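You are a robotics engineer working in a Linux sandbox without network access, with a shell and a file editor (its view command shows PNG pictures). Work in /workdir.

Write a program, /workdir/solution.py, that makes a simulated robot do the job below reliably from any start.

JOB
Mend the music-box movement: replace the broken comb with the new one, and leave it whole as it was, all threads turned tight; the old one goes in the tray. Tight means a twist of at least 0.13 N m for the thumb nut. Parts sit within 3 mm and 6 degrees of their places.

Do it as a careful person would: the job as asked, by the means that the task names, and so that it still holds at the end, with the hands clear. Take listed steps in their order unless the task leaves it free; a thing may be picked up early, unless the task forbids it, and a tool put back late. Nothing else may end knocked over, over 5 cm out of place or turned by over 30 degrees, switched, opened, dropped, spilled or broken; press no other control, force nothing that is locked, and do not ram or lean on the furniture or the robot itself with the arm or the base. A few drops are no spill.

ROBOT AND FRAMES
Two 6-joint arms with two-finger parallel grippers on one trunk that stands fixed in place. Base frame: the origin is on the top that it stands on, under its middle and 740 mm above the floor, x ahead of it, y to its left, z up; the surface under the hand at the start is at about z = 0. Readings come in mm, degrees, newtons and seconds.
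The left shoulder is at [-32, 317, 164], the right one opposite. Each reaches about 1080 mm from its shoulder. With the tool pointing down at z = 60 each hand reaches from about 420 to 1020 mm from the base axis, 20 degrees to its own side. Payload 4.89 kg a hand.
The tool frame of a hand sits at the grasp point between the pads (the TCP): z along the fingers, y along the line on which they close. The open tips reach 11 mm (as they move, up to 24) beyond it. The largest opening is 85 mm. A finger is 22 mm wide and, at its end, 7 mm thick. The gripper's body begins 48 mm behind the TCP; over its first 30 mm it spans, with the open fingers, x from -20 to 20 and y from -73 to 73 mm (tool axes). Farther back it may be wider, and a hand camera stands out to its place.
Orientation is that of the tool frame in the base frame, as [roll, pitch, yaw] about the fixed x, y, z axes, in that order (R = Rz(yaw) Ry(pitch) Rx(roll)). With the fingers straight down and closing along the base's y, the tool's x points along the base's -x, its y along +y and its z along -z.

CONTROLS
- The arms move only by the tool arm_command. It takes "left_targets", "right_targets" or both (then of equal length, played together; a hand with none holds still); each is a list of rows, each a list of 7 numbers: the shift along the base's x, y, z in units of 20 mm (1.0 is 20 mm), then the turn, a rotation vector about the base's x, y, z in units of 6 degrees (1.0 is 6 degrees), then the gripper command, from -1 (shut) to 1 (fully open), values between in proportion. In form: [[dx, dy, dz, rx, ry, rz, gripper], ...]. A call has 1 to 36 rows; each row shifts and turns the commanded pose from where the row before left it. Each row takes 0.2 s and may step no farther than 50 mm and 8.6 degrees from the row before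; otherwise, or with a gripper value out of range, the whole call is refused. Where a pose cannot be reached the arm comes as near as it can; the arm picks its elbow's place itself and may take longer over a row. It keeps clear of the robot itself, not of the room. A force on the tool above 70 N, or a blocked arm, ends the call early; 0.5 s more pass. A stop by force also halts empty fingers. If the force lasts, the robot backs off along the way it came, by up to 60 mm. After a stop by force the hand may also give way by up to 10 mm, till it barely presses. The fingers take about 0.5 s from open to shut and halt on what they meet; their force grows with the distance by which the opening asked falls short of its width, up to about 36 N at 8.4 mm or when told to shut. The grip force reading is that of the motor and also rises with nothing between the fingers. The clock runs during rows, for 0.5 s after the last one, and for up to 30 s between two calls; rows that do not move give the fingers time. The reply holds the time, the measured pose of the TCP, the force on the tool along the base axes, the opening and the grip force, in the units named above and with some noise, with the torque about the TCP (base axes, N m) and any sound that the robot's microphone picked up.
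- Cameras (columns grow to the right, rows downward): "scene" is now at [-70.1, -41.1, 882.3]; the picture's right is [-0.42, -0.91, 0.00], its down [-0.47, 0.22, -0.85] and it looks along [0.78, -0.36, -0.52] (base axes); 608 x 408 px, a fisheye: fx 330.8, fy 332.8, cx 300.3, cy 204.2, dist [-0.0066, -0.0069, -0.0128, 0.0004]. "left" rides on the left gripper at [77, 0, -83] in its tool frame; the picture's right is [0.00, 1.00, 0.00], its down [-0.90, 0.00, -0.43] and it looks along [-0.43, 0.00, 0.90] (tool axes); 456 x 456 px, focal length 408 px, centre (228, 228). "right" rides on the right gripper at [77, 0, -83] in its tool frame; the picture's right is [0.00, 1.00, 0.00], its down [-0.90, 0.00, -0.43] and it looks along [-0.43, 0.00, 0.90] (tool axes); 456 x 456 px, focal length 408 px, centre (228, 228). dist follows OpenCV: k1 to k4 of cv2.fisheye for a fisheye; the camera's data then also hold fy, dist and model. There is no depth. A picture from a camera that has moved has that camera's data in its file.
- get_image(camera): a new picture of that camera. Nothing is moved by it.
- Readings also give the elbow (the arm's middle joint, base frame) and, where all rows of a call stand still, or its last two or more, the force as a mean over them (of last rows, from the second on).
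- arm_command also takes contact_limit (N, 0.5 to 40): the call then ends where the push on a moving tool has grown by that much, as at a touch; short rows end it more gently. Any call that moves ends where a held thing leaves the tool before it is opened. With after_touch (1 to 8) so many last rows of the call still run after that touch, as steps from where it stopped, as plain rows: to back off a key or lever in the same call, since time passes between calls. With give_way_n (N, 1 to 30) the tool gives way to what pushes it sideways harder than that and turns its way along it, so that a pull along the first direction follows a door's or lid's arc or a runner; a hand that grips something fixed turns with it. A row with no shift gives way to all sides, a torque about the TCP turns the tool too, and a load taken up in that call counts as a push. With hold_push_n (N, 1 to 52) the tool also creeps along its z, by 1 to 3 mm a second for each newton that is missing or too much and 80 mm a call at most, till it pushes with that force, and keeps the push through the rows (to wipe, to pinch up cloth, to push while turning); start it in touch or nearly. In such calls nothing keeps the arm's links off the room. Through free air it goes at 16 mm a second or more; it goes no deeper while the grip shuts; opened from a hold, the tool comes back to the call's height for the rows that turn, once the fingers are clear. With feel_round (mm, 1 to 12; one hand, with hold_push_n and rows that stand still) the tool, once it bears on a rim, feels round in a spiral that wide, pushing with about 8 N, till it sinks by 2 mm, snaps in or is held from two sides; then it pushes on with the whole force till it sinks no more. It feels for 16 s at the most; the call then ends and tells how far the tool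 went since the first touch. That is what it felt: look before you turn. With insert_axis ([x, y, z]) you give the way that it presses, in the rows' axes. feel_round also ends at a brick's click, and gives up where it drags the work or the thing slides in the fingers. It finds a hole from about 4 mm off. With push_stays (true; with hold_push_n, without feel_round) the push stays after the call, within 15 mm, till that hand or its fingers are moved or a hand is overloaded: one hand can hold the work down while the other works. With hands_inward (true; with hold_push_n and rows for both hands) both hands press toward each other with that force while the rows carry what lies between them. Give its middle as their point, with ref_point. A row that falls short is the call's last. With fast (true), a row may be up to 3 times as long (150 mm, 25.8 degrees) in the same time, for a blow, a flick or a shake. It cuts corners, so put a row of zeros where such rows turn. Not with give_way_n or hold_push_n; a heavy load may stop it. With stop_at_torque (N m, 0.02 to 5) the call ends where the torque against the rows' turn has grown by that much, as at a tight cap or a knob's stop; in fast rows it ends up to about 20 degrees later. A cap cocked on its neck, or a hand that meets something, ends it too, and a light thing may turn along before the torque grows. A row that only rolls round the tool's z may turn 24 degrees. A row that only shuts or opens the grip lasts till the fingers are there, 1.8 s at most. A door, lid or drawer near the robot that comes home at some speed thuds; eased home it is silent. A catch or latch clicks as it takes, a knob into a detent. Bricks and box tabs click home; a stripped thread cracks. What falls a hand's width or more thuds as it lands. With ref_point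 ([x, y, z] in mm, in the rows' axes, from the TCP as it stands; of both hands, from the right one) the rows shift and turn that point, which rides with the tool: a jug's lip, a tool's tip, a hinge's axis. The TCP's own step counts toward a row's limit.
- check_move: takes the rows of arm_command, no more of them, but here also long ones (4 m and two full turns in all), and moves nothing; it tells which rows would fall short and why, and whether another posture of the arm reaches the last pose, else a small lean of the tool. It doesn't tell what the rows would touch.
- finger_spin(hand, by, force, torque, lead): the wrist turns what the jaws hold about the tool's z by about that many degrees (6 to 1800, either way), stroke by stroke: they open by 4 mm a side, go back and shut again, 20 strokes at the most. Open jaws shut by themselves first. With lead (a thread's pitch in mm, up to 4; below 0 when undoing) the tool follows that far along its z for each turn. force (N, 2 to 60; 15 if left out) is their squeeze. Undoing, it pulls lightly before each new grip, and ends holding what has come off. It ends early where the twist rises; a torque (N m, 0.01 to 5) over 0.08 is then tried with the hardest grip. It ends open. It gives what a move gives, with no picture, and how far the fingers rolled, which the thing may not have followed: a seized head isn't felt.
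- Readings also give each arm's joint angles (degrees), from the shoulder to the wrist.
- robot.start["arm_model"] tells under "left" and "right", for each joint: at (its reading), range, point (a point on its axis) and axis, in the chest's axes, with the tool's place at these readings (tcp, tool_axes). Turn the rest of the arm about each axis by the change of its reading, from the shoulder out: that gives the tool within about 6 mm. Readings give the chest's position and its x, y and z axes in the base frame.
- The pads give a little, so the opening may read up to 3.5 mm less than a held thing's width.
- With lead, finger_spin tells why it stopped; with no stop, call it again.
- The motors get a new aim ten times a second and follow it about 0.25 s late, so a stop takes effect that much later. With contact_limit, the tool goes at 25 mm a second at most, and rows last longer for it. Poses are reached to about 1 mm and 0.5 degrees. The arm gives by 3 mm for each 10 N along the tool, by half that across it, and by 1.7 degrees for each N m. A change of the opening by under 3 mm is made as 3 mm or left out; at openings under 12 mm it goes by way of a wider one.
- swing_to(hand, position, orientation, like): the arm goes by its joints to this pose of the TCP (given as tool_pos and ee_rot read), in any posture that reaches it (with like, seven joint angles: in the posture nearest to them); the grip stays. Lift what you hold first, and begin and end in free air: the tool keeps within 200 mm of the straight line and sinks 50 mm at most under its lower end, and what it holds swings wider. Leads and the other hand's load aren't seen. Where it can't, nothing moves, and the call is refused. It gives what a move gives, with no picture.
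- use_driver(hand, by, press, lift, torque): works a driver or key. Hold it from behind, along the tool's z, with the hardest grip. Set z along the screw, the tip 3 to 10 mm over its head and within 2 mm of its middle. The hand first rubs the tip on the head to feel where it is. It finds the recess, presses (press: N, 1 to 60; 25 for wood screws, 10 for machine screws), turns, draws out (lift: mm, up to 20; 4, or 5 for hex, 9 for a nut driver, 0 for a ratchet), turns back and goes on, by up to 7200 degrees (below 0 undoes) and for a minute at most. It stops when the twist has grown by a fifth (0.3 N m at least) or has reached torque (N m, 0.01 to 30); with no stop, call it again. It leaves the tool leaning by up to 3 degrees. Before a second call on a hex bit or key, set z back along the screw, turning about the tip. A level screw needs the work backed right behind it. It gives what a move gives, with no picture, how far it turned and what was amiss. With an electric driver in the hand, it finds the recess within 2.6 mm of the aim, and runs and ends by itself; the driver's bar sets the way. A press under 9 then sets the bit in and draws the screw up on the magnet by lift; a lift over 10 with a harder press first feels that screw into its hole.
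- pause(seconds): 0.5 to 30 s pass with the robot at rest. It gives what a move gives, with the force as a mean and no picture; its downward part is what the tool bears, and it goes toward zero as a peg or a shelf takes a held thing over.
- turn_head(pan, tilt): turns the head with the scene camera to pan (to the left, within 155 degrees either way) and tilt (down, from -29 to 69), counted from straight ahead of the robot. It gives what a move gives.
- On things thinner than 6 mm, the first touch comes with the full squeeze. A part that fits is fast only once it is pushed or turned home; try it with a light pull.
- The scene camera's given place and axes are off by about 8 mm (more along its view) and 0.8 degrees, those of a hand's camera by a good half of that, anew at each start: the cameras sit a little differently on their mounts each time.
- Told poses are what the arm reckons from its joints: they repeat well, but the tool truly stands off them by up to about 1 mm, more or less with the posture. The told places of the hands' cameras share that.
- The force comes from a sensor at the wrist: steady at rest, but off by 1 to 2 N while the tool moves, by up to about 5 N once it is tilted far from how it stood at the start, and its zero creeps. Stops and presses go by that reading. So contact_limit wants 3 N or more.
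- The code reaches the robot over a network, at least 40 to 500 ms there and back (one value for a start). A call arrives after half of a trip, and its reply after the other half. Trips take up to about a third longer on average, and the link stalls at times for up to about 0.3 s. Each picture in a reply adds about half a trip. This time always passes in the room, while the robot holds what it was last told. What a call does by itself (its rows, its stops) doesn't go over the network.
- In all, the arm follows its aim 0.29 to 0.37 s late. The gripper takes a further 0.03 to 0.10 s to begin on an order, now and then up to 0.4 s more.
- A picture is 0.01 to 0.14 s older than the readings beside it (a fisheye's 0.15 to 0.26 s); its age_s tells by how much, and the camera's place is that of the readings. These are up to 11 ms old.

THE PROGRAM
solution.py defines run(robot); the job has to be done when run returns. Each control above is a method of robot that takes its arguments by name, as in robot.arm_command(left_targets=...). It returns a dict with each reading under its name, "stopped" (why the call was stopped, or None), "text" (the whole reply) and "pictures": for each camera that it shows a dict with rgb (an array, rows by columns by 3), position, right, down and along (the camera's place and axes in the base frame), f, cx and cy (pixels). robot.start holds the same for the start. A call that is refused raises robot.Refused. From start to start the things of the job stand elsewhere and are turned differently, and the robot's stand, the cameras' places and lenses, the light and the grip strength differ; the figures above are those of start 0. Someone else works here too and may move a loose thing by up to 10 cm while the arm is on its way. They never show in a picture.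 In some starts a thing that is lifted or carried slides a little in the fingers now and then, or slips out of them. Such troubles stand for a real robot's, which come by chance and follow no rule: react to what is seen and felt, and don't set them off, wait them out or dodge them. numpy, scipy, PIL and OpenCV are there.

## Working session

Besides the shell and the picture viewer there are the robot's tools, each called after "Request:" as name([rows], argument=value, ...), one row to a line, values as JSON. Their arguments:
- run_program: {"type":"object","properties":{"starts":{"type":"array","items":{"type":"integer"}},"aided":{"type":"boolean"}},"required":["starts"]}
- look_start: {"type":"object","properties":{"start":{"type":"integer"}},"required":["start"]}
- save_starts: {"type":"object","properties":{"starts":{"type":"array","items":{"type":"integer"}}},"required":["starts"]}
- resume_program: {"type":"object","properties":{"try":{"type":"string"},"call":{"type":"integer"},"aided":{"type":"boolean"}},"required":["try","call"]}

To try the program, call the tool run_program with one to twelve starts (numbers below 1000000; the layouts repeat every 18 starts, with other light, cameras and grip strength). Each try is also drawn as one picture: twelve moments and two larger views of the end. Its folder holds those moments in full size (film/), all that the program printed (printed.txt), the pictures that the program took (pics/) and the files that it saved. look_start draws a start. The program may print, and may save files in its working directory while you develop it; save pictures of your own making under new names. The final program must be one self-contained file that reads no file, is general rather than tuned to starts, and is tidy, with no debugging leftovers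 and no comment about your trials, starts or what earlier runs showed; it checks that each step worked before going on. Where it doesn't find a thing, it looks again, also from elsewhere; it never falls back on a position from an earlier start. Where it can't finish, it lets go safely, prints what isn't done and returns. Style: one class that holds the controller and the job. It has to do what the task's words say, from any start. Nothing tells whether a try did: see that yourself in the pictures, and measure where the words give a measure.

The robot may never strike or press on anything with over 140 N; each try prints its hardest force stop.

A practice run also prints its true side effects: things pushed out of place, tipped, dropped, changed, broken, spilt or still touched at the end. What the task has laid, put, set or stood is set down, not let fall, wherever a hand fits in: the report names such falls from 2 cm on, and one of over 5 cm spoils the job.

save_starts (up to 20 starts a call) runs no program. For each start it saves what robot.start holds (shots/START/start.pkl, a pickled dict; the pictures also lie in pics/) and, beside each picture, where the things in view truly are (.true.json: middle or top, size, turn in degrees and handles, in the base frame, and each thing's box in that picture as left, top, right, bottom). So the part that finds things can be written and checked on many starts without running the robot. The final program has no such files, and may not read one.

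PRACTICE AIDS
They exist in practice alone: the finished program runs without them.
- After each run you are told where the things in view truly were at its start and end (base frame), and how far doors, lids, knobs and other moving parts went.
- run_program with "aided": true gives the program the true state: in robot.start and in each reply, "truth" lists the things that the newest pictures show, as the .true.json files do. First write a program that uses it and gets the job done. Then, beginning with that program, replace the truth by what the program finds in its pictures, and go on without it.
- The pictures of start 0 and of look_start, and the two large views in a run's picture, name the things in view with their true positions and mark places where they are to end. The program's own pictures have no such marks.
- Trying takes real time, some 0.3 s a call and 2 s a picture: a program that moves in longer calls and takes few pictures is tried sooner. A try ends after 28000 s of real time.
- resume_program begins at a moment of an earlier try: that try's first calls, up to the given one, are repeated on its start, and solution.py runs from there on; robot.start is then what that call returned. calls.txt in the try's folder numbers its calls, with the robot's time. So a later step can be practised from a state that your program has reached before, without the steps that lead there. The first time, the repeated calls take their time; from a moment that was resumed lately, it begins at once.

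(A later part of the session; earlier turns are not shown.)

```bash
cd /workdir/dev && ls -la && wc -l p*.py && cat p1*.py p2*.py
```

```text
total 220
drwxr-xr-x 3 agent agent  4096 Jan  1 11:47 .
drwxr-xr-x 7 agent agent  4096 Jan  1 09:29 ..
-rw-r--r-- 1 agent agent  2903 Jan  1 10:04 base.py
-rw-r--r-- 1 agent agent  4826 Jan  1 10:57 devtail.py
-rw-r--r-- 1 agent agent  1312 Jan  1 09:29 ex1.py
-rw-r--r-- 1 agent agent  1692 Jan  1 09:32 ex2.py
-rw-r--r-- 1 agent agent  1651 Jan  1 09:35 ex3.py
-rw-r--r-- 1 agent agent   954 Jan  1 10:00 ex4.py
-rw-r--r-- 1 agent agent  1075 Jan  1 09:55 ex5.py
-rw-r--r-- 1 agent agent   937 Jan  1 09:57 ex6.py
-rw-r--r-- 1 agent agent   875 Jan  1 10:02 fit1.pkl
-rw-r--r-- 1 agent agent  3110 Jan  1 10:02 fit1.py
-rw-r--r-- 1 agent agent  3035 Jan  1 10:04 fit2.py
-rw-r--r-- 1 agent agent   780 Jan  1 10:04 fit2_0.01.pkl
-rw-r--r-- 1 agent agent   780 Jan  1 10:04 fit2_1.0.pkl
-rw-r--r-- 1 agent agent  2733 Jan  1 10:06 fit3.py
-rwxr-xr-x 1 agent agent   395 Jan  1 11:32 lg.sh
-rw-r--r-- 1 agent agent   587 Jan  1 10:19 mk.py
-rw-r--r-- 1 agent agent   704 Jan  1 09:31 mont.py
-rw-r--r-- 1 agent agent  6089 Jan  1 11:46 off.py
drwxr-xr-x 2 agent agent  4096 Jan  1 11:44 old1
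-rw-r--r-- 1 agent agent   203 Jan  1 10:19 ov.py
-rw-r--r-- 1 agent agent  6184 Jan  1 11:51 p1_head.py
-rw-r--r-- 1 agent agent  7890 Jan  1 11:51 p2_models.py
-rw-r--r-- 1 agent agent  9895 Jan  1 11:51 p3_vision.py
-rw-r--r-- 1 agent agent  4765 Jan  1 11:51 p4_motion.py
-rw-r--r-- 1 agent agent 11570 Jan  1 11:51 p5_find.py
-rw-r--r-- 1 agent agent 13459 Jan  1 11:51 p6_job.py
-rw-r--r-- 1 agent agent   428 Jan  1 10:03 t1.py
-rw-r--r-- 1 agent agent   715 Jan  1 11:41 t10.py
-rw-r--r-- 1 agent agent  1802 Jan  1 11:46 t11.py
-rw-r--r-- 1 agent agent  1618 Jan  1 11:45 t12.py
-rw-r--r-- 1 agent agent  1133 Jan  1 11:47 t13.py
-rw-r--r-- 1 agent agent   826 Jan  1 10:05 t2.py
-rw-r--r-- 1 agent agent   981 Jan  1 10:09 t3.py
-rw-r--r-- 1 agent agent   420 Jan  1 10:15 t4.py
-rw-r--r-- 1 agent agent  1277 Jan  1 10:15 t5.py
-rw-r--r-- 1 agent agent   702 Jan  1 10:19 t6.py
-rw-r--r-- 1 agent agent   654 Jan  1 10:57 t7.py
-rw-r--r-- 1 agent agent   623 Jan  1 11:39 t8.py
-rw-r--r-- 1 agent agent  1533 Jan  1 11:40 t9.py
-rw-r--r-- 1 agent agent    45 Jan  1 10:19 tail.py
-rw-r--r-- 1 agent agent  2131 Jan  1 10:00 vis.py
  135 p1_head.py
  138 p2_models.py
  162 p3_vision.py
  100 p4_motion.py
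  211 p5_find.py
  295 p6_job.py
 1041 total
"""Replaces the broken comb of a music-box movement, with the right arm and its hand camera.

Lengths are in mm and angles in degrees; poses are 4 x 4 matrices in the base frame. A part's own
frame lies in the middle of its underside (a comb's: between its holes, with y toward its teeth).
"""
from itertools import product
from types import SimpleNamespace

import cv2
import numpy as np
from scipy.linalg import eigvalsh
from scipy.ndimage import gaussian_filter1d
from scipy.optimize import least_squares
from scipy.spatial.transform import Rotation


class CombRepair:
    """The controller and the job."""

    # Colour contrasts, as weights on the relative change of red, green and blue across an edge.
    BRIGHT = np.array([0.4, 0.5, 0.1])
    BRASS = np.array([0.3, 0.7, -1.0])
    STEEL = np.array([-0.9, -0.6, 1.6])
    GREY = np.array([-1.2, -0.6, 1.4])
    RED = np.array([1.0, -1.0, 0.0])

    ARM_AXIS = np.array([60.0, -420.0])
    OPEN = 85.0
    STUDS = ((-47.0, -28.0), (7.0, -28.0))
    STUD_TOP = 61.0
    PITCH = 0.8
    TWIST = 0.2
    NUT_RESTS = ((0, 10), (56, 11.3), (90, 11), (180, 6))  # the tilts at which a nut can lie, and its middle's height
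    CELL = 4.0
    SURE = 0.58

    def __init__(self, robot):
        self.robot = robot
        self.reading = robot.start
        self.jaws = self.OPEN
        self.nominal_mount = self.mount = self.frame(77, 0, -83, pitch=-25.5) @ self.frame(yaw=90)
        self.held = None
        self.map_x, self.map_y = np.arange(260, 1000, self.CELL), np.arange(-760, -60, self.CELL)
        self.heights = None
        self.wood = None
        self.table_levels = [0.0]

        def thing(name, shape, xs, ys, height, period, room=None, **more):
            """period: the turn after which it looks the same; room: the half sides of what is kept free for it."""
            values = dict(name=name, shape=shape, box=self.corners(xs, ys, (0, height)), height=height, period=period,
                          room=room or (xs[1], ys[1]), levels=(0,), pose=None, lost=False, home=None, seated=False)
            return SimpleNamespace(**{**values, **more})

        def part(*looks, home, slack, entry, rests, grasp, width, jaws, seated=True, **more):
            """home: its place on the movement, with slack all round; entry: how far over it the guides begin;
            rests: between which heights over it a hand is stopped that has put the part on;
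            grasp: the tool's pose on it; width, jaws: the opening when it is held and when it is let go."""
            return thing(*looks, home=self.frame(*home), slack=slack, entry=entry, rests=rests, width=width, jaws=jaws,
                         grasp=self.downward(*grasp), seated=seated, hold=None, **more)

        self.movement = thing("movement", self.movement_model, (-100, 100), (-70, 70), 69, 360)
        self.tray = thing("tray", self.tray_model, (-63, 63), (-46, 46), 22, 180)
        self.cover = part("dust cover", self.cover_model, (-85, 85), (-55, 55), 78, 180, home=(0, 0, 22), slack=3.2,
                          entry=4, rests=(-3, 2.3), grasp=(0, 0, 85.5), width=24, jaws=50)
        self.nuts = [part("thumb nut", self.nut_model, (-11, 11), (-11, 11), 16, 0, home=(x, y, 53), slack=1.2,
                          entry=8, rests=(2.5, 6.5), grasp=(0, 0, 26.5), width=22, jaws=36, turned=0)
                     for x, y in self.STUDS]
        self.bar = part("clamp bar", self.bar_model, (-40, 40), (-8, 8), 9, 180, home=(-20, -28, 44), slack=2,
                        entry=17, rests=(-3, 10), grasp=(0, 0, 26), width=16, jaws=28)
        self.old_comb, self.new_comb = (
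            part(name, shape, (-42, 42), (-11, 34), 8, 360, (75, 36), home=(-20, -28, 36), slack=2, entry=25,
                 rests=(-3, 18), grasp=(0, 8, 13, 90), width=84, jaws=self.OPEN, seated=seated, levels=(0, 12))
            for name, shape, seated in (("old comb", self.old_comb_model, True), ("new comb", self.comb_model, False)))
        self.things = [self.movement, self.tray, self.cover, *self.nuts, self.bar, self.old_comb, self.new_comb]

    # ---------------------------------------------------------------- geometry

    @staticmethod
    def frame(x=0.0, y=0.0, z=0.0, yaw=0.0, pitch=0.0, roll=0.0):
        pose = np.eye(4)
        pose[:3, :3] = Rotation.from_euler("xyz", [roll, pitch, yaw], degrees=True).as_matrix()
        pose[:3, 3] = x, y, z
        return pose

    @classmethod
    def downward(cls, x=0.0, y=0.0, z=0.0, yaw=0.0, lean=0.0):
        """A tool pose with the fingers down; at yaw 0 the camera is on the robot's side."""
        return cls.frame(x, y, z, yaw) @ cls.frame(pitch=180 + lean)

    @staticmethod
    def apply(pose, points):
        return np.asarray(points, float) @ pose[:3, :3].T + pose[:3, 3]

    @staticmethod
    def nudged(pose, change):
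        """The pose shifted, and turned about its origin, by six numbers."""
        pose = pose.copy()
        pose[:3, :3] = Rotation.from_rotvec(change[3:6], degrees=True).as_matrix() @ pose[:3, :3]
        pose[:3, 3] += change[:3]
        return pose

    @staticmethod
    def gap(start, end):
        """The shift and the rotation vector from one pose to another, in the base's axes."""
        turn = Rotation.from_matrix(end[:3, :3] @ start[:3, :3].T).as_rotvec(degrees=True)
        return end[:3, 3] - start[:3, 3], turn

    @staticmethod
    def yaw_of(pose):
        return np.degrees(np.arctan2(-pose[0, 1], pose[1, 1]))

    @staticmethod
    def tilt_of(pose):
        return np.degrees(np.arccos(np.clip(pose[2, 2], -1, 1)))

    @staticmethod
    def at_height(pose, z):
        pose = pose.copy()
        pose[2, 3] = z
        return pose

    @classmethod
    def backed(cls, tool, distance):
        """A tool pose drawn back along the fingers."""
        return tool @ cls.frame(z=-distance)

    @staticmethod
    def corners(xs, ys, zs):
        return np.array([(x, y, z) for x in xs for y in ys for z in zs], float)

    @staticmethod
    def tip_reach(opening):
        """How far the finger tips lie beyond the TCP."""
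        return np.interp(opening, [0, 15, 30, 45, 60, 73, 85], [24.7, 24.9, 24.4, 22.7, 19.8, 16.2, 11.6])

    # ---------------------------------------------------------------- edge models
    # A model has one row for each point on an edge: the point, the edge's direction, the way out of
    # the shape, the colour contrast of the inside against the outside, and a weight.

    @staticmethod
    def segment(start, end, out, colour, weight=1.0, step=2.0):
        start, end = np.array(start, float), np.array(end, float)
        length = np.linalg.norm(end - start)
        share = np.linspace(0, 1, int(length / step) + 2)[:, None]
        rest = np.r_[(end - start) / length, out, colour, weight]
        return np.hstack([start + share * (end - start), np.tile(rest, (len(share), 1))])

    @staticmethod
    def circle(centre, radius, colour, weight=1.0, count=24, middle=0.0, span=360.0):
        angle = np.radians(middle + span * ((np.arange(count) + 0.5) / count - 0.5))
        out = np.stack([np.cos(angle), np.sin(angle), 0 * angle], 1)
        rest = np.tile(np.r_[colour, weight], (count, 1))
        return np.hstack([centre + radius * out, np.cross([0, 0, 1], out), out, rest])

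    @classmethod
    def outline(cls, xs, ys, z, colour, weight=1.0, step=2.0, inset=2.0, eye=None, foot=0.0):
        """A rectangle at height z; with eye, the silhouette of a block that stands on foot."""
        sides = []
        for sign, x, y in zip((-1, 1), xs, ys):
            level = foot if eye is not None and sign * (eye[0] - x) > 0 else z
            sides.append(cls.segment((x, ys[0] + inset, level), (x, ys[1] - inset, level),
                                     (sign, 0, 0), colour, weight, step))
            level = foot if eye is not None and sign * (eye[1] - y) > 0 else z
            sides.append(cls.segment((xs[0] + inset, y, level), (xs[1] - inset, y, level),
                                     (0, sign, 0), colour, weight, step))
        return np.vstack(sides)

    @classmethod
    def cylinder(cls, eye, radius, zs, colour, weight=1.0, count=28):
        """The silhouette of a cylinder round the z axis."""
        bearing = np.degrees(np.arctan2(eye[1], eye[0]))
        facing = 2 * np.degrees(np.arccos(radius / max(radius, np.hypot(eye[0], eye[1]))))
        edges = []
        for sign, z in zip((-1, 1), zs):
            middle, span = (bearing + 180, 360 - facing) if sign * (eye[2] - z) > 0 else (bearing, facing)
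            edges.append(cls.circle((0, 0, z), radius, colour, weight, int(count * span / 360), middle, span))
            edges[-1][:, 8] = sign
            if abs(eye[2]) < 1.5 * np.hypot(eye[0], eye[1]):
                out = cls.frame(yaw=bearing + sign * facing / 2)[:3, 0]
                ends = [radius * out + (0, 0, level) for level in (zs[0] + 1, zs[1] - 1)]
                edges.append(cls.segment(*ends, out, colour, weight))
        return np.vstack(edges)

    @staticmethod
    def beside(model, eye, radius, zs):
        """The rows of a model that are seen neither before nor behind a cylinder round the z axis."""
        sight = eye - model[:, :3]
        sight /= np.linalg.norm(sight, axis=1, keepdims=True)
        x, y, z = (model[:, :3] + np.arange(-25, 25, 0.5)[:, None, None] * sight).T
        return model[~((np.hypot(x, y) < radius) & (z > zs[0]) & (z < zs[1])).any(1)]

    @classmethod
    def fingers_model(cls, opening):
        half, tip, dark = opening / 2, cls.tip_reach(opening), np.array([-1.0, 0, 0])
        edges = []
        for s in (-1, 1):
            pad, back = s * half, s * (half + 6.42)
            edges += [cls.segment((11, back, tip - 4), (11, back, tip - 11), (0, s, 0), dark, step=1),
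                      cls.segment((9.42, pad + 2 * s, tip - 1.58), (9.42, pad + 5 * s, tip - 1.58),
                                  (0, 0, 1), dark, step=0.5),
                      cls.segment((6, pad, tip - 0.23), (-6, pad, tip - 0.23), (0, -s, 0), dark, step=1),
                      cls.segment((-11, pad, tip - 6), (-11, pad, tip - 34), (0, -s, 0), dark, step=1)]
            if opening < 70:
                edges.append(cls.segment((-11, pad + 0.6 * s, tip - 37.65), (-11, pad + 1.2 * s, tip - 37.65),
                                         (0, 0, -1), dark, step=0.5))
        return np.vstack(edges)

    @staticmethod
    def unhidden(model, eye):
        """The rows of a model in the movement's frame that the cylinder and the spring barrel do not hide."""
        points = model[:, :3]
        x, y, _ = (points + (eye - points) * ((48 - points[:, 2]) / (eye[2] - points[:, 2]))[:, None]).T
        return model[~((abs(x + 20) < 48) & (abs(y - 20) < 19) | (np.hypot(x - 58, y - 24) < 20))]

    def plate_model(self, eye):
        plate = self.outline((-79.4, 79.4), (-49.5, 49.5), 26, self.BRIGHT + self.BRASS / 2, 1, 3, 4, eye, 23.5)
        return self.unhidden(plate, eye)

    def movement_model(self, eye):
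        """From near by, the plate alone: the rounded edges of the base are less exact."""
        if eye[2] < 290:
            return self.plate_model(eye)
        base = self.outline((-99.2, 99.2), (-69.3, 69.3), 20, -self.BRIGHT - self.BRASS / 2, 0.3, 5, 6, eye, 3)
        barrel = self.circle((58, 24, 48), 17.8, self.STEEL, 0.3, 40)
        return np.vstack([self.plate_model(eye), self.unhidden(base, eye), barrel])

    def stud_model(self, eye, x, y, foot):
        bearing = np.arctan2(y - eye[1], x - eye[0])
        edges = [self.circle((x, y, self.STUD_TOP - 0.7), 2.35, self.STEEL, 1.5, 7, np.degrees(bearing), 110)]
        for s in (-1, 1):
            out = s * np.array([-np.sin(bearing), np.cos(bearing), 0])
            edges.append(self.segment((x, y, foot + 2) + 2.45 * out, (x, y, self.STUD_TOP - 1.5) + 2.45 * out,
                                      out, self.STEEL, step=0.9))
        return np.vstack(edges)

    def holes(self, z, filled):
        return [] if filled else [self.circle((x, 0, z), 3.1, -self.BRIGHT, count=18) for x in (-27, 27)]

    def comb_model(self, eye):
        outline = self.outline((-41.75, 41.75), (-10.9, 34.1), 8, self.STEEL)
        return np.vstack([outline, *self.holes(8, self.new_comb.seated)])

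    def old_comb_model(self, eye):
        rust = self.RED - self.BRASS / 2 - self.BRIGHT / 2
        ends = [self.segment((s * 41.5, -9, 8), (s * 41.5, 12, 8), (s, 0, 0), rust, step=0.8) for s in (-1, 1)]
        back = self.segment((-40, -11, 8 * (eye[1] > -11)), (40, -11, 8 * (eye[1] > -11)), (0, -1, 0), rust)
        return np.vstack([*ends, back, *self.holes(8, self.old_comb.seated)])

    def bar_model(self, eye):
        colour = self.BRASS + self.BRIGHT / 2
        sides = [self.segment((-38, s * 7.9, 9), (38, s * 7.9, 9), (0, s, 0), colour) for s in (-1, 1)]
        ends = [self.segment((s * 39.7, -6, 9), (s * 39.7, 6, 9), (s, 0, 0), colour, step=1)
                for s in (-1, 1) if s * eye[0] < 45]
        return np.vstack(sides + ends + self.holes(9, self.bar.seated))

    def nut_model(self, eye):
        """From near above, the bore alone: it is sharp against any background."""
        bore = self.circle((0, 0, 16 * (eye[2] > 0)), 2.56, -self.BRIGHT, count=20)
        aside = np.hypot(eye[0], eye[1])
        if aside < eye[2] < 160:
            return bore
        head, collar = (10.35, (7, 16)), (6.6, (0.3, 7))
        edges = [self.beside(self.cylinder(eye, *one, self.BRASS + self.BRIGHT / 2, 0.4), eye, *other)
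                 for one, other in ((head, collar), (collar, head))]
        return np.vstack(edges + [bore] * int(abs(eye[2]) > 0.7 * aside))

    def cover_model(self, eye):
        walls = self.outline((-83.5, 83.5), (-53.5, 53.5), 54.5, self.GREY, step=3, inset=8)
        knob = self.cylinder(eye, 11.6, (65.2, 76.2), self.BRASS, count=44)
        return np.vstack([walls[(walls[:, 6] == 0) | (eye[2] > 280)], knob])

    def tray_model(self, eye):
        return self.outline((-63, 63), (-45.3, 45.3), 18.3, self.RED, step=3, inset=12, eye=eye, foot=1)
```

```bash
cd /workdir/dev && cat p3*.py p4*.py
```

```text
    # ---------------------------------------------------------------- pictures

    def snap(self):
        """A picture from the hand's camera at rest, with the tool's pose and a mask of what is in view."""
        picture = self.robot.get_image(camera="right")["pictures"]["right"]
        axes = Rotation.from_matrix(np.array([picture[k] for k in ("right", "down", "along")]).T)
        tool = self.tool
        tool[:3, :3] = axes.as_matrix() @ self.nominal_mount[:3, :3].T
        view = SimpleNamespace(rgb=picture["rgb"].astype(np.float32), f=picture["f"], tool=tool,
                               centre=np.array([picture["cx"], picture["cy"]]) - 0.5, opening=self.opening)
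        self.mask_hand(view)
        return view

    def project(self, view, points):
        local = self.apply(np.linalg.inv(view.tool @ self.mount), points)
        return local[..., :2] / np.maximum(local[..., 2:], 1) * view.f + view.centre

    def eye_in(self, view, pose):
        return (np.linalg.inv(pose) @ view.tool @ self.mount)[:3, 3]

    def ground(self, view, pixel, z):
        """The point at height z that a pixel shows."""
        camera = view.tool @ self.mount
        sight = camera[:3, :3] @ np.r_[(pixel - view.centre) / view.f, 1]
        return camera[:3, 3] + sight * (z - camera[2, 3]) / sight[2]

    def blank(self, view, points):
        """Takes the convex hull of these points out of the view's mask."""
        cv2.fillConvexPoly(view.seen, cv2.convexHull(self.project(view, points).round().astype(np.int32)), 0)

    def mask_hand(self, view):
        view.seen = np.zeros(view.rgb.shape[:2], np.uint8)
        view.seen[3:-3, 3:-3] = 1
        half, tip = view.opening / 2, self.tip_reach(view.opening)
        blocks = ((11.6, half - 0.6, half + 7.5, tip - 39, tip + 0.3), (11, half + 2, half + 19, tip - 55, tip - 11),
                  (19, half + 2, 80, -55, tip - 42))
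        for depth, inner, outer, top, end in blocks:
            for s in (-1, 1):
                self.blank(view, self.apply(view.tool, self.corners((-depth, depth), (s * inner, s * outer), (top, end))))

    @staticmethod
    def sample(image, pixels):
        return cv2.remap(image, pixels.astype(np.float32), None, cv2.INTER_LINEAR, borderMode=cv2.BORDER_REPLICATE)

    def edges(self, view, model, pose, reach):
        """Looks for each point's edge within reach pixels. Gives the edges' places and outward normals,
        whether each was found, and whether it is in view."""
        pixel = self.project(view, self.apply(pose, model[:, :3]))
        along, out = (self.project(view, self.apply(pose, model[:, :3] + model[:, k:k + 3] / 10)) - pixel for k in (3, 6))
        along /= np.linalg.norm(along, axis=1, keepdims=True) + 1e-9
        normal = along[:, ::-1] * [1, -1]
        normal *= np.where((normal * out).sum(1) < 0, -1, 1)[:, None]
        steps = np.arange(-reach - 3, reach + 3.1, 0.5)
        line = pixel[:, None] + steps[:, None] * normal[:, None]
        profile = sum(self.sample(view.rgb, line + k * along[:, None]) for k in (-1, 0, 1)) / 3
        slope = -2 * gaussian_filter1d(profile, 1.6, axis=1, order=1) / (profile.mean(1, keepdims=True) + 8)
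        response = (slope * model[:, None, 9:12]).sum(2)
        peak = (response * np.exp(-0.5 * (steps / (1.5 * reach)) ** 2))[:, 6:-6].argmax(1) + 6
        before, top, after = (response[np.arange(len(peak)), peak + k] for k in (-1, 0, 1))
        offset = steps[peak] + np.clip(0.25 * (before - after) / np.minimum(before - 2 * top + after, -1e-6), -1, 1)
        seen = self.sample(view.seen, pixel[None])[0] > 0
        return pixel + offset[:, None] * normal, normal, seen & (top > 0.025) & (abs(offset) < reach + 0.4), seen

    def fit(self, views, shape, guess, spread, reaches=(6, 4, 3)):
        """Refines a pose on a shape's edges; spread tells how far each of its six numbers may be off.
        Gives the pose and the share of the edges in view that agree with it, in the worst direction."""
        change, spread = np.zeros(6), np.array(spread, float)
        free = spread > 0
        tolerance = 0.7 + 0.45 * views[0].f / np.linalg.norm(self.eye_in(views[0], guess))
        for reach in reaches:
            pose = self.nudged(guess, change)
            pairs = [(view, shape(self.eye_in(view, pose))) for view in views]
            place, normal, found, seen = map(np.concatenate, zip(*(self.edges(*pair, pose, reach) for pair in pairs)))
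            rows = np.vstack([model for _, model in pairs])

            def misses(values):
                change[free] = values
                trial = self.nudged(guess, change)
                pixel = np.vstack([self.project(view, self.apply(trial, model[:, :3])) for view, model in pairs])
                return ((pixel - place) * normal).sum(1)

            def cost(values):
                miss, scale = misses(values), max(reach / 3, 0.8 * tolerance)
                soft = np.sign(miss) * np.sqrt(np.log1p((miss / scale) ** 2)) * scale
                return np.r_[soft * rows[:, 12] * found, values / spread[free]]

            miss = misses(least_squares(cost, change[free], method="lm", max_nfev=150).x)
        pose, agree = self.nudged(guess, change), found & (abs(miss) < tolerance)
        out = rows[:, 6:9] @ pose[:2, :3].T
        worst = eigvalsh(out[agree].T @ out[agree], out[seen].T @ out[seen] + np.eye(2) / 2)[0]
        return pose, min(worst, agree.sum() / (0.35 * len(rows) / len(views)))

    def overhead(self, view, z, xs, ys):
        """The logarithm of the picture as it lies on the plane at height z, and what of it is in view."""
        x, y = np.meshgrid(xs, ys)
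        pixel = self.project(view, np.stack([x, y, np.full_like(x, z)], -1))
        blur = max(0.6, 0.5 * (xs[1] - xs[0]) * view.f / ((view.tool @ self.mount)[2, 3] - z))
        return np.log(self.sample(cv2.GaussianBlur(view.rgb, (0, 0), blur), pixel) + 8), self.sample(view.seen, pixel) > 0

    def seek(self, view, shape, guess, radius, turn):
        """Searches the plane within radius and turn of a guess for the place where a shape's edges match best."""
        eye = self.eye_in(view, guess) * [0, 0, 1]
        model = shape(eye)
        level = np.median(model[:, 2])
        size = np.linalg.norm(model[:, :2], axis=1).max()
        cell = max(1.3 * (eye[2] - level) / view.f, size / 50, radius / 200)
        half = int(size / cell) + 2
        ticks = np.arange(-half - int(radius / cell), half + int(radius / cell) + 1) * cell
        image, seen = self.overhead(view, guess[2, 3] + level, guess[0, 3] + ticks, guess[1, 3] + ticks)
        seen = cv2.erode(seen.astype(np.uint8), np.ones((3, 3)))
        image = cv2.GaussianBlur(image, (0, 0), 1.0)
        slopes = np.stack([cv2.Sobel(image, cv2.CV_32F, *order) / -8 for order in ((1, 0), (0, 1))], 2)
        fields = []
        for colour in np.unique(model[:, 9:12], axis=0):
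            field = slopes @ colour.astype(np.float32)
            field *= seen[..., None] / (np.linalg.norm(field, axis=2, keepdims=True) + 0.04)
            fields.append((field, model[(model[:, 9:12] == colour).all(1)]))
        inner = ticks[half:-half]
        best = (-np.inf, guess)
        count = int(np.radians(turn) * size / cell / 2)
        for yaw in self.yaw_of(guess) + np.linspace(-turn, turn, 2 * count + 1) * (count > 0):
            spin, score = self.frame(yaw=yaw)[:2, :2], 0
            for field, rows in fields:
                kernel = np.zeros((2 * half + 1, 2 * half + 1, 2), np.float32)
                column, row = (rows[:, :2] @ spin.T / cell).round().astype(int).T + half
                np.add.at(kernel, (row, column), rows[:, 6:8] @ spin.T)
                score = score + cv2.matchTemplate(field, kernel, cv2.TM_CCORR)
            row, column = np.unravel_index(score.argmax(), score.shape)
            if score[row, column] > best[0]:
                best = (score[row, column],
                        self.frame(guess[0, 3] + inner[column], guess[1, 3] + inner[row], guess[2, 3], yaw))
        return best[1]

    def fit_mount(self, views):
        """Finds how the camera sits on the hand from pictures of the fingers at several openings.
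        Gives the share of their edges that agree."""
        models = [self.fingers_model(view.opening) for view in views]
        self.mount = self.nominal_mount
        ticks = np.arange(-14, 14.1, 0.8)
        shifts, score = self.corners(ticks, ticks, np.arange(-12, 12.1, 2)) @ self.mount[:3, :3].T, 0
        for view, model in zip(views, models):
            view.seen[3:-3, 3:-3] = 1
            normal = self.edges(view, model, view.tool, 1)[1][::3]
            image = cv2.GaussianBlur(np.log(view.rgb[..., 0] + 8), (0, 0), 2)
            slope = np.stack([cv2.Sobel(image, cv2.CV_32F, *order) for order in ((1, 0), (0, 1))], 2)
            points = model[None, ::3, :3] - shifts[:, None]
            pixel = self.project(view, self.apply(view.tool, points))
            score = score + np.sqrt(np.clip((self.sample(slope, pixel) * normal).sum(2), 0, None)).sum(1)
        change = np.r_[shifts[score.argmax()], 0, 0, 0, 0]
        for reach in (5, 3, 2):
            self.mount = self.nudged(self.nominal_mount, change)
            found = [self.edges(view, model, view.tool, reach) for view, model in zip(views, models)]

            def misses(values):
                self.mount = self.nudged(self.nominal_mount, values)
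                parts = [(((self.project(view, self.apply(view.tool, model[:, :3])) - place) * normal).sum(1)
                          + values[6])[good] for view, model, (place, normal, good, _) in zip(views, models, found)]
                return np.concatenate(parts + [values[3:] * [1, 1, 1, 2]])

            change = least_squares(misses, change, loss="soft_l1", f_scale=0.3).x
        return (abs(misses(change)[:-4]) < 0.8).sum() / sum(edges[3].sum() for edges in found)

    # ---------------------------------------------------------------- motion

    @property
    def tool(self):
        roll, pitch, yaw = self.reading["right_ee_rot"]
        return self.frame(*self.reading["right_tool_pos"], yaw, pitch, roll)

    @property
    def opening(self):
        return self.reading["right_opening"]

    @property
    def clear_height(self):
        """The height of the TCP at which the hand and its load pass over everything of the job."""
        if self.held is self.cover or self.cover.pose is None:
            return 170.0
        return max(118.0, self.cover.pose[2, 3] + 113)

    def play(self, steps, rest=1, **options):
        """Plays steps (a shift and a turn each), then rests. Tells whether nothing stopped the hand."""
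        steps = np.array([*steps, *np.zeros((rest, 6))]) / [20, 20, 20, 6, 6, 6]
        rows = np.column_stack([steps, np.full(len(steps), self.jaws / 42.5 - 1)]).tolist()
        for first in range(0, len(rows), 36):
            self.reading = self.robot.arm_command(right_targets=rows[first:first + 36], **options)
            if self.held and (self.opening < self.held.width - 5 or "left the tool" in str(self.reading["stopped"])):
                self.lose_hold()
            if self.reading["stopped"]:
                return False
        return True

    def glide(self, target, pace, **options):
        """Goes straight to a pose by pace mm a row. Tells whether nothing stopped the hand."""
        shift, turn = self.gap(self.tool, target)
        for _ in range(2):
            count = int(max(np.linalg.norm(shift) / pace, np.linalg.norm(turn) / 8)) + 1
            if not self.play([np.r_[shift, turn] / count] * count, **options):
                return False
            shift, turn = self.gap(self.tool, target)
            if np.linalg.norm(shift) < 4 and np.linalg.norm(turn) < 2.5:
                return True
        raise RuntimeError("the hand does not reach its aim")

    def move(self, target):
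        if not self.glide(target, 20 if self.held else 35):
            raise RuntimeError(f"the hand was stopped: {self.reading['stopped']}")

    def feel(self, target, pace=1.5, limit=4):
        """Goes slowly toward a pose till it touches. Gives the way that was left."""
        self.glide(target, pace, contact_limit=limit)
        return self.gap(self.tool, target)[0] @ target[:3, 2]

    def lower(self, target):
        """Goes to a pose near the work that is expected to be free."""
        if not self.glide(target, 5, contact_limit=6):
            raise RuntimeError("something is in the hand's way")

    def rise(self):
        tool = self.tool
        if tool[2, 3] < self.clear_height - 3:
            self.move(self.backed(tool, (tool[2, 3] - self.clear_height) / tool[2, 2]))

    def travel(self, target):
        """Goes up, and over to the clear height above a pose, or to the pose itself if it is higher."""
        self.rise()
        target = self.backed(target, max(0, (target[2, 3] - self.clear_height) / target[2, 2]))
        now, then = self.yaw_of(self.tool), self.yaw_of(target)
        if abs(then - now) > 150:
            self.move(self.downward(*self.tool[:3, 3], (now + then) / 2))
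        self.move(target)

    def settle(self, target):
        """Works off the last tenths of a millimetre; the detour carries them through the arm's dead band."""
        for _ in range(3):
            shift, turn = self.gap(self.tool, target)
            askew = np.linalg.norm(turn) > 0.6 or abs(turn[2]) > 0.35
            if np.hypot(*shift[:2]) < 0.45 and not askew:
                return
            detour = np.array([0, 0, 1.5, 0, 0, 0.7 * askew])
            if not self.play([np.r_[shift, turn * askew] + detour, -detour], rest=2):
                raise RuntimeError(f"the hand was stopped: {self.reading['stopped']}")

    def set_jaws(self, opening):
        self.jaws = opening
        self.play([], rest=3)

    def shoulder_turn(self, x, y):
        """The reading of the arm's first joint with the fingers down at this place."""
        x, y = x - self.ARM_AXIS[0], y - self.ARM_AXIS[1]
        return np.degrees(np.arctan2(y, x) - np.arcsin(np.minimum(1, 133 / np.hypot(x, y))))

    def wrist_turn(self, tool):
        """The reading that the wrist's last joint needs for this pose."""
        return self.shoulder_turn(*tool[:2, 3]) - self.yaw_of(tool)

    def reaching(self, point, yaw=0.0):
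        """A tool pose at a point with the fingers down, or leaning outward as far as the distance calls for."""
        x, y = point[:2] - self.ARM_AXIS
        bearing, lean = np.degrees(np.arctan2(y, x)), np.clip((np.hypot(x, y) - 875) / 4.5, 0, 35)
        return self.frame(*point, bearing, -lean) @ self.downward(yaw=yaw - bearing)
```

```bash
cd /workdir/dev && cat p5*.py
```

```text
    # ---------------------------------------------------------------- finding things

    @property
    def table_z(self):
        """The table's height as the arm reckons it."""
        return np.median(self.table_levels)

    def look(self):
        """A picture with the load of the hand masked out."""
        view = self.snap()
        view.with_load = view.seen.copy()
        if self.held:
            box = self.corners((-12, 12), (-12, 12), (62, 78)) if self.held is self.cover else self.held.box * 1.05
            self.blank(view, self.apply(view.tool @ self.held.hold, box))
        return view

    def survey_poses(self, y):
        return [self.downward(454, y, 392, lean=25.5), self.downward(674, y, 392, lean=25.5),
                self.downward(740, y + 20, 340)]

    def survey(self, poses):
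        views = []
        for pose in poses:
            self.travel(pose)
            views.append(self.look())
        return views

    def brass_spots(self, view):
        """The middle pixels of the patches of brass that are about as large as a thumb nut."""
        image = np.log(cv2.GaussianBlur(view.rgb, (0, 0), 1) + 8)
        brass = (view.seen > 0) & ((image - self.wood) @ [0, 1, -1] > 0.25)
        _, _, stats, middles = cv2.connectedComponentsWithStats(brass.astype(np.uint8))
        areas = stats[:, cv2.CC_STAT_AREA] * ((view.tool @ self.mount)[2, 3] / view.f) ** 2
        return middles[(areas > 150) & (areas < 1000)]

    def guesses(self, view, thing):
        """Rough poses of a thing in a picture: on the table and, if it has been handled, on the movement."""
        middle, radius = self.ground(view, view.centre, 0), 0.6 * (view.tool @ self.mount)[2, 3]
        areas = [(middle, level, radius) for level in thing.levels]
        if thing.home is not None and thing.hold is not None:
            areas += [(self.movement.pose[:3, 3], level, 100) for level in (24, 40, 55)]
            yield self.movement.pose @ thing.home
        for centre, level, radius in areas:
            yield self.seek(view, thing.shape, self.frame(*centre[:2], self.table_z + level), radius, thing.period / 2)
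        if thing.period == 0:
            for pixel, level, (tilt, middle) in product(self.brass_spots(view), (0, 22), self.NUT_RESTS):
                for yaw in range(0, 360, 45) if tilt % 180 else (0,):
                    point = self.ground(view, pixel, self.table_z + level + middle)
                    yield self.frame(*point, yaw, tilt) @ self.frame(z=-10)

    def match(self, views, thing):
        """Searches whole pictures for a thing. Tells whether it was found."""
        for view, nut in product(views, self.nuts):
            if thing.period == 0 and nut is not thing:
                self.blank(view, self.apply(nut.pose, nut.box))
        found = [self.fit(views, thing.shape, guess, (5, 5, 0, 0, 0, 15), (8, 5, 3))
                 for view in views for guess in self.guesses(view, thing)]
        found.sort(key=lambda item: -item[1])
        if thing.home is not None and thing.hold is not None:
            askew = [self.fit(views, thing.shape, pose, (5, 5, 5, 10, 10, 10), (16, 10, 6, 4, 3))
                     for pose, _ in found[:8] if pose[2, 3] > 8]
            found += [(pose, quality - 0.1) for pose, quality in askew]
        pose, quality = max(found, key=lambda item: item[1])
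        if quality > self.SURE:
            self.update(thing, pose)
        return quality > self.SURE

    def update(self, thing, pose):
        thing.pose = pose
        if thing is self.movement:
            for part in self.things:
                if part.seated:
                    part.pose = pose @ part.home

    def search(self, thing):
        """Looks for a thing round the place where it was, then everywhere; for a part, once more from near by."""
        rounds = [self.survey_poses(y) for y in (-400, -330, -480)]
        if thing.pose is not None:
            x, y = np.clip(thing.pose[:2, 3], (420, -540), (720, -340))
            rounds.insert(0, [self.downward(x + ahead, y, 290, lean=25.5) for ahead in (-30, 70)])
        for poses in rounds:
            if not self.match(self.survey(poses), thing):
                continue
            if thing.home is not None:
                x, y, z = self.apply(thing.pose, thing.box).mean(0)
                near = [self.downward(x + ahead, y, z + 3.5 * thing.room[0] ** 0.8 + 95) for ahead in (-35, 25)]
                if not self.match(self.survey(near), thing):
                    continue
                thing.seated = thing.period > 0 and self.at_home(thing, thing.pose)
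            thing.lost = False
            return
        raise RuntimeError(f"the {thing.name} is not to be seen")

    def at_home(self, thing, pose):
        offset = np.linalg.inv(self.movement.pose @ thing.home) @ pose
        turn = thing.period and (self.yaw_of(offset) + thing.period / 2) % thing.period - thing.period / 2
        return np.linalg.norm(offset[:3, 3]) < thing.slack and max(abs(turn), self.tilt_of(offset)) < 3

    def lies_free(self, thing):
        return thing.pose[2, 3] < 15 and (self.tilt_of(thing.pose) < 3 or thing.period == 0)

    def refine(self, view, thing, reaches=(6, 4, 3)):
        """Measures a thing's pose in a near picture. Tells whether it is there, and else marks it as lost."""
        shape, spread = thing.shape, (5, 5, 0, 0, 0, 5)
        if thing is self.movement:
            pose, quality = self.fit([view], shape, thing.pose, (5, 5, 2, 0, 0, 5), reaches)
            if quality > 0.85:
                self.table_levels.append(pose[2, 3])
            thing.pose = self.at_height(thing.pose, self.table_z)
            bare = [stud for stud, nut in zip(self.STUDS, self.nuts) if not nut.seated]

            def shape(eye):
                studs = [self.stud_model(eye, *stud, 53 if self.bar.seated else 44) for stud in bare]
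                return np.vstack([self.plate_model(eye), *studs])

        pose, quality = self.fit([view], shape, thing.pose, spread, reaches)
        thing.lost = quality < self.SURE
        if not thing.lost:
            self.update(thing, pose)
        return not thing.lost

    def find(self, thing, vantage):
        """Measures a thing from above the tool pose that vantage() gives, and follows it if it was moved."""
        for _ in range(3):
            if thing.lost:
                self.search(thing)
            self.travel(vantage())
            if self.refine(self.look(), thing, (12, 7, 4, 3)):
                return
        raise RuntimeError(f"the {thing.name} is not found")

    def measure_hold(self, view):
        """Where the load lies in the hand if it is as deep and as level as it was taken, and how well that fits."""
        view = SimpleNamespace(**{**vars(view), "seen": view.with_load})
        pose, quality = self.fit([view], self.held.shape, view.tool @ self.held.hold, (2, 2, 0, 0, 0, 2))
        return np.linalg.inv(view.tool) @ pose, quality

    def tray_is_filled(self):
        """Whether a comb's worth of the tray's floor is not red."""
        self.find(self.tray, lambda: self.backed(self.reaching(self.tray.pose[:3, 3]), 150))
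        view = self.look()
        points = self.apply(self.tray.pose, self.corners(range(-54, 55, 2), range(-36, 37, 2), [18]))
        pixels = self.project(view, points)[None]
        red = np.log(self.sample(view.rgb, pixels) + 8) @ [1, -2, 1]
        red = red[self.sample(view.seen, pixels) > 0]
        return 0.15 < (red < np.percentile(red, 80) - 0.35).mean()

    # ---------------------------------------------------------------- room on the table

    def map_table(self, views):
        """Notes the table's colour, and which cells of the map are bare; the others count as high."""
        maps = [self.overhead(view, 0, self.map_x, self.map_y) for view in views]
        maps = [(image, cv2.erode(seen.astype(np.uint8), np.ones((9, 9))) > 0) for image, seen in maps]
        self.wood = np.median(np.vstack([image[seen] for image, seen in maps]), axis=0)
        hues = [cv2.medianBlur(image[..., 0] - image[..., 2], 3) for image, _ in maps]
        wood = np.median(np.concatenate([hue[seen] for hue, (_, seen) in zip(hues, maps)]))
        other = np.any([seen & (abs(hue - wood - 0.03) > 0.1) for hue, (_, seen) in zip(hues, maps)], axis=0)
        self.heights = np.where(np.any([seen for _, seen in maps], axis=0) & ~other, 0, 255).astype(np.uint8)

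    def cells(self, points):
        return ((points[..., :2] - (self.map_x[0], self.map_y[0])) / self.CELL).round().astype(np.int32)

    def footprint(self, pose, half_sides):
        corners = self.cells(self.apply(pose, self.corners(*((-half, half) for half in half_sides), [0])))
        return cv2.fillConvexPoly(np.zeros_like(self.heights), cv2.convexHull(corners), 1) > 0

    def obstacles(self, thing):
        """How high the other things stand on each cell of the map."""
        heights = self.heights.copy()
        for other in self.things:
            if other is not thing and other.pose is not None and not other.seated:
                cells = self.footprint(other.pose, other.room)
                heights[cells] = np.maximum(heights[cells], min(255, int(other.pose[2, 3]) + other.height))
        return heights

    def free_spot(self, thing, room):
        """A pose on the table for a thing, near the movement and with space for the hand all round its room."""
        space = cv2.distanceTransform((self.obstacles(thing) == 0).astype(np.uint8), cv2.DIST_L2, 5) * self.CELL
        x, y = np.meshgrid(self.map_x, self.map_y)
        near = self.apply(self.movement.pose, thing.home[:3, 3]) if self.movement.pose is not None else (550, -400)
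        reach = np.hypot(x - self.ARM_AXIS[0], y - self.ARM_AXIS[1])
        cost = (np.hypot(x - near[0], y - near[1]) + 20 * np.maximum(0, abs(reach - 560) - 240)
                + 8 * np.maximum(0, -28 - self.shoulder_turn(x, y)))
        wanted = 25 if max(room) > 50 else 45
        options = []
        for yaw in (0, 30, -30, 60, -60, 90) if room[0] != room[1] else (0,):
            shape = self.footprint(self.frame(self.map_x[30], self.map_y[30], 0, yaw), room)[:61, :61]
            clearance = cv2.erode(space, shape.astype(np.uint8), borderValue=0)
            costs = np.where(clearance < 4, np.inf, cost + np.maximum(0, wanted - clearance) ** 2 + abs(yaw) / 3)
            cell = costs.argmin()
            options.append((costs.flat[cell], x.flat[cell], y.flat[cell], yaw))
        cost, x, y, yaw = min(options)
        if not np.isfinite(cost):
            raise RuntimeError(f"there is no room on the table for the {thing.name}")
        return self.frame(x, y, self.table_z, yaw)

    def roomiest(self, tools, thing):
        """Of several tool poses at a thing, the first that the wrist can take and that leaves the hand most room."""
        heights = cv2.dilate(self.obstacles(thing), np.ones((3, 3)))
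        half, tip = thing.jaws / 2, self.tip_reach(thing.jaws)
        hand = np.vstack([self.corners((-11, 0, 11), (-half - 7, half + 7), [tip]),
                          self.corners((-11, 11), (-half - 20, half + 20), [tip - 20]),
                          self.corners((-20, 20), (-70, 70), [-45]), self.corners((65, 100), (-22, 22), [-60])])

        def cost(tool):
            points = self.apply(tool, hand)
            column, row = np.clip(self.cells(points), 0, np.subtract(heights.shape[::-1], 1)).T
            return (heights[row, column] > points[:, 2] + 3).sum() + 100 * (abs(self.wrist_turn(tool)) > 163)

        return min(tools, key=cost)
```

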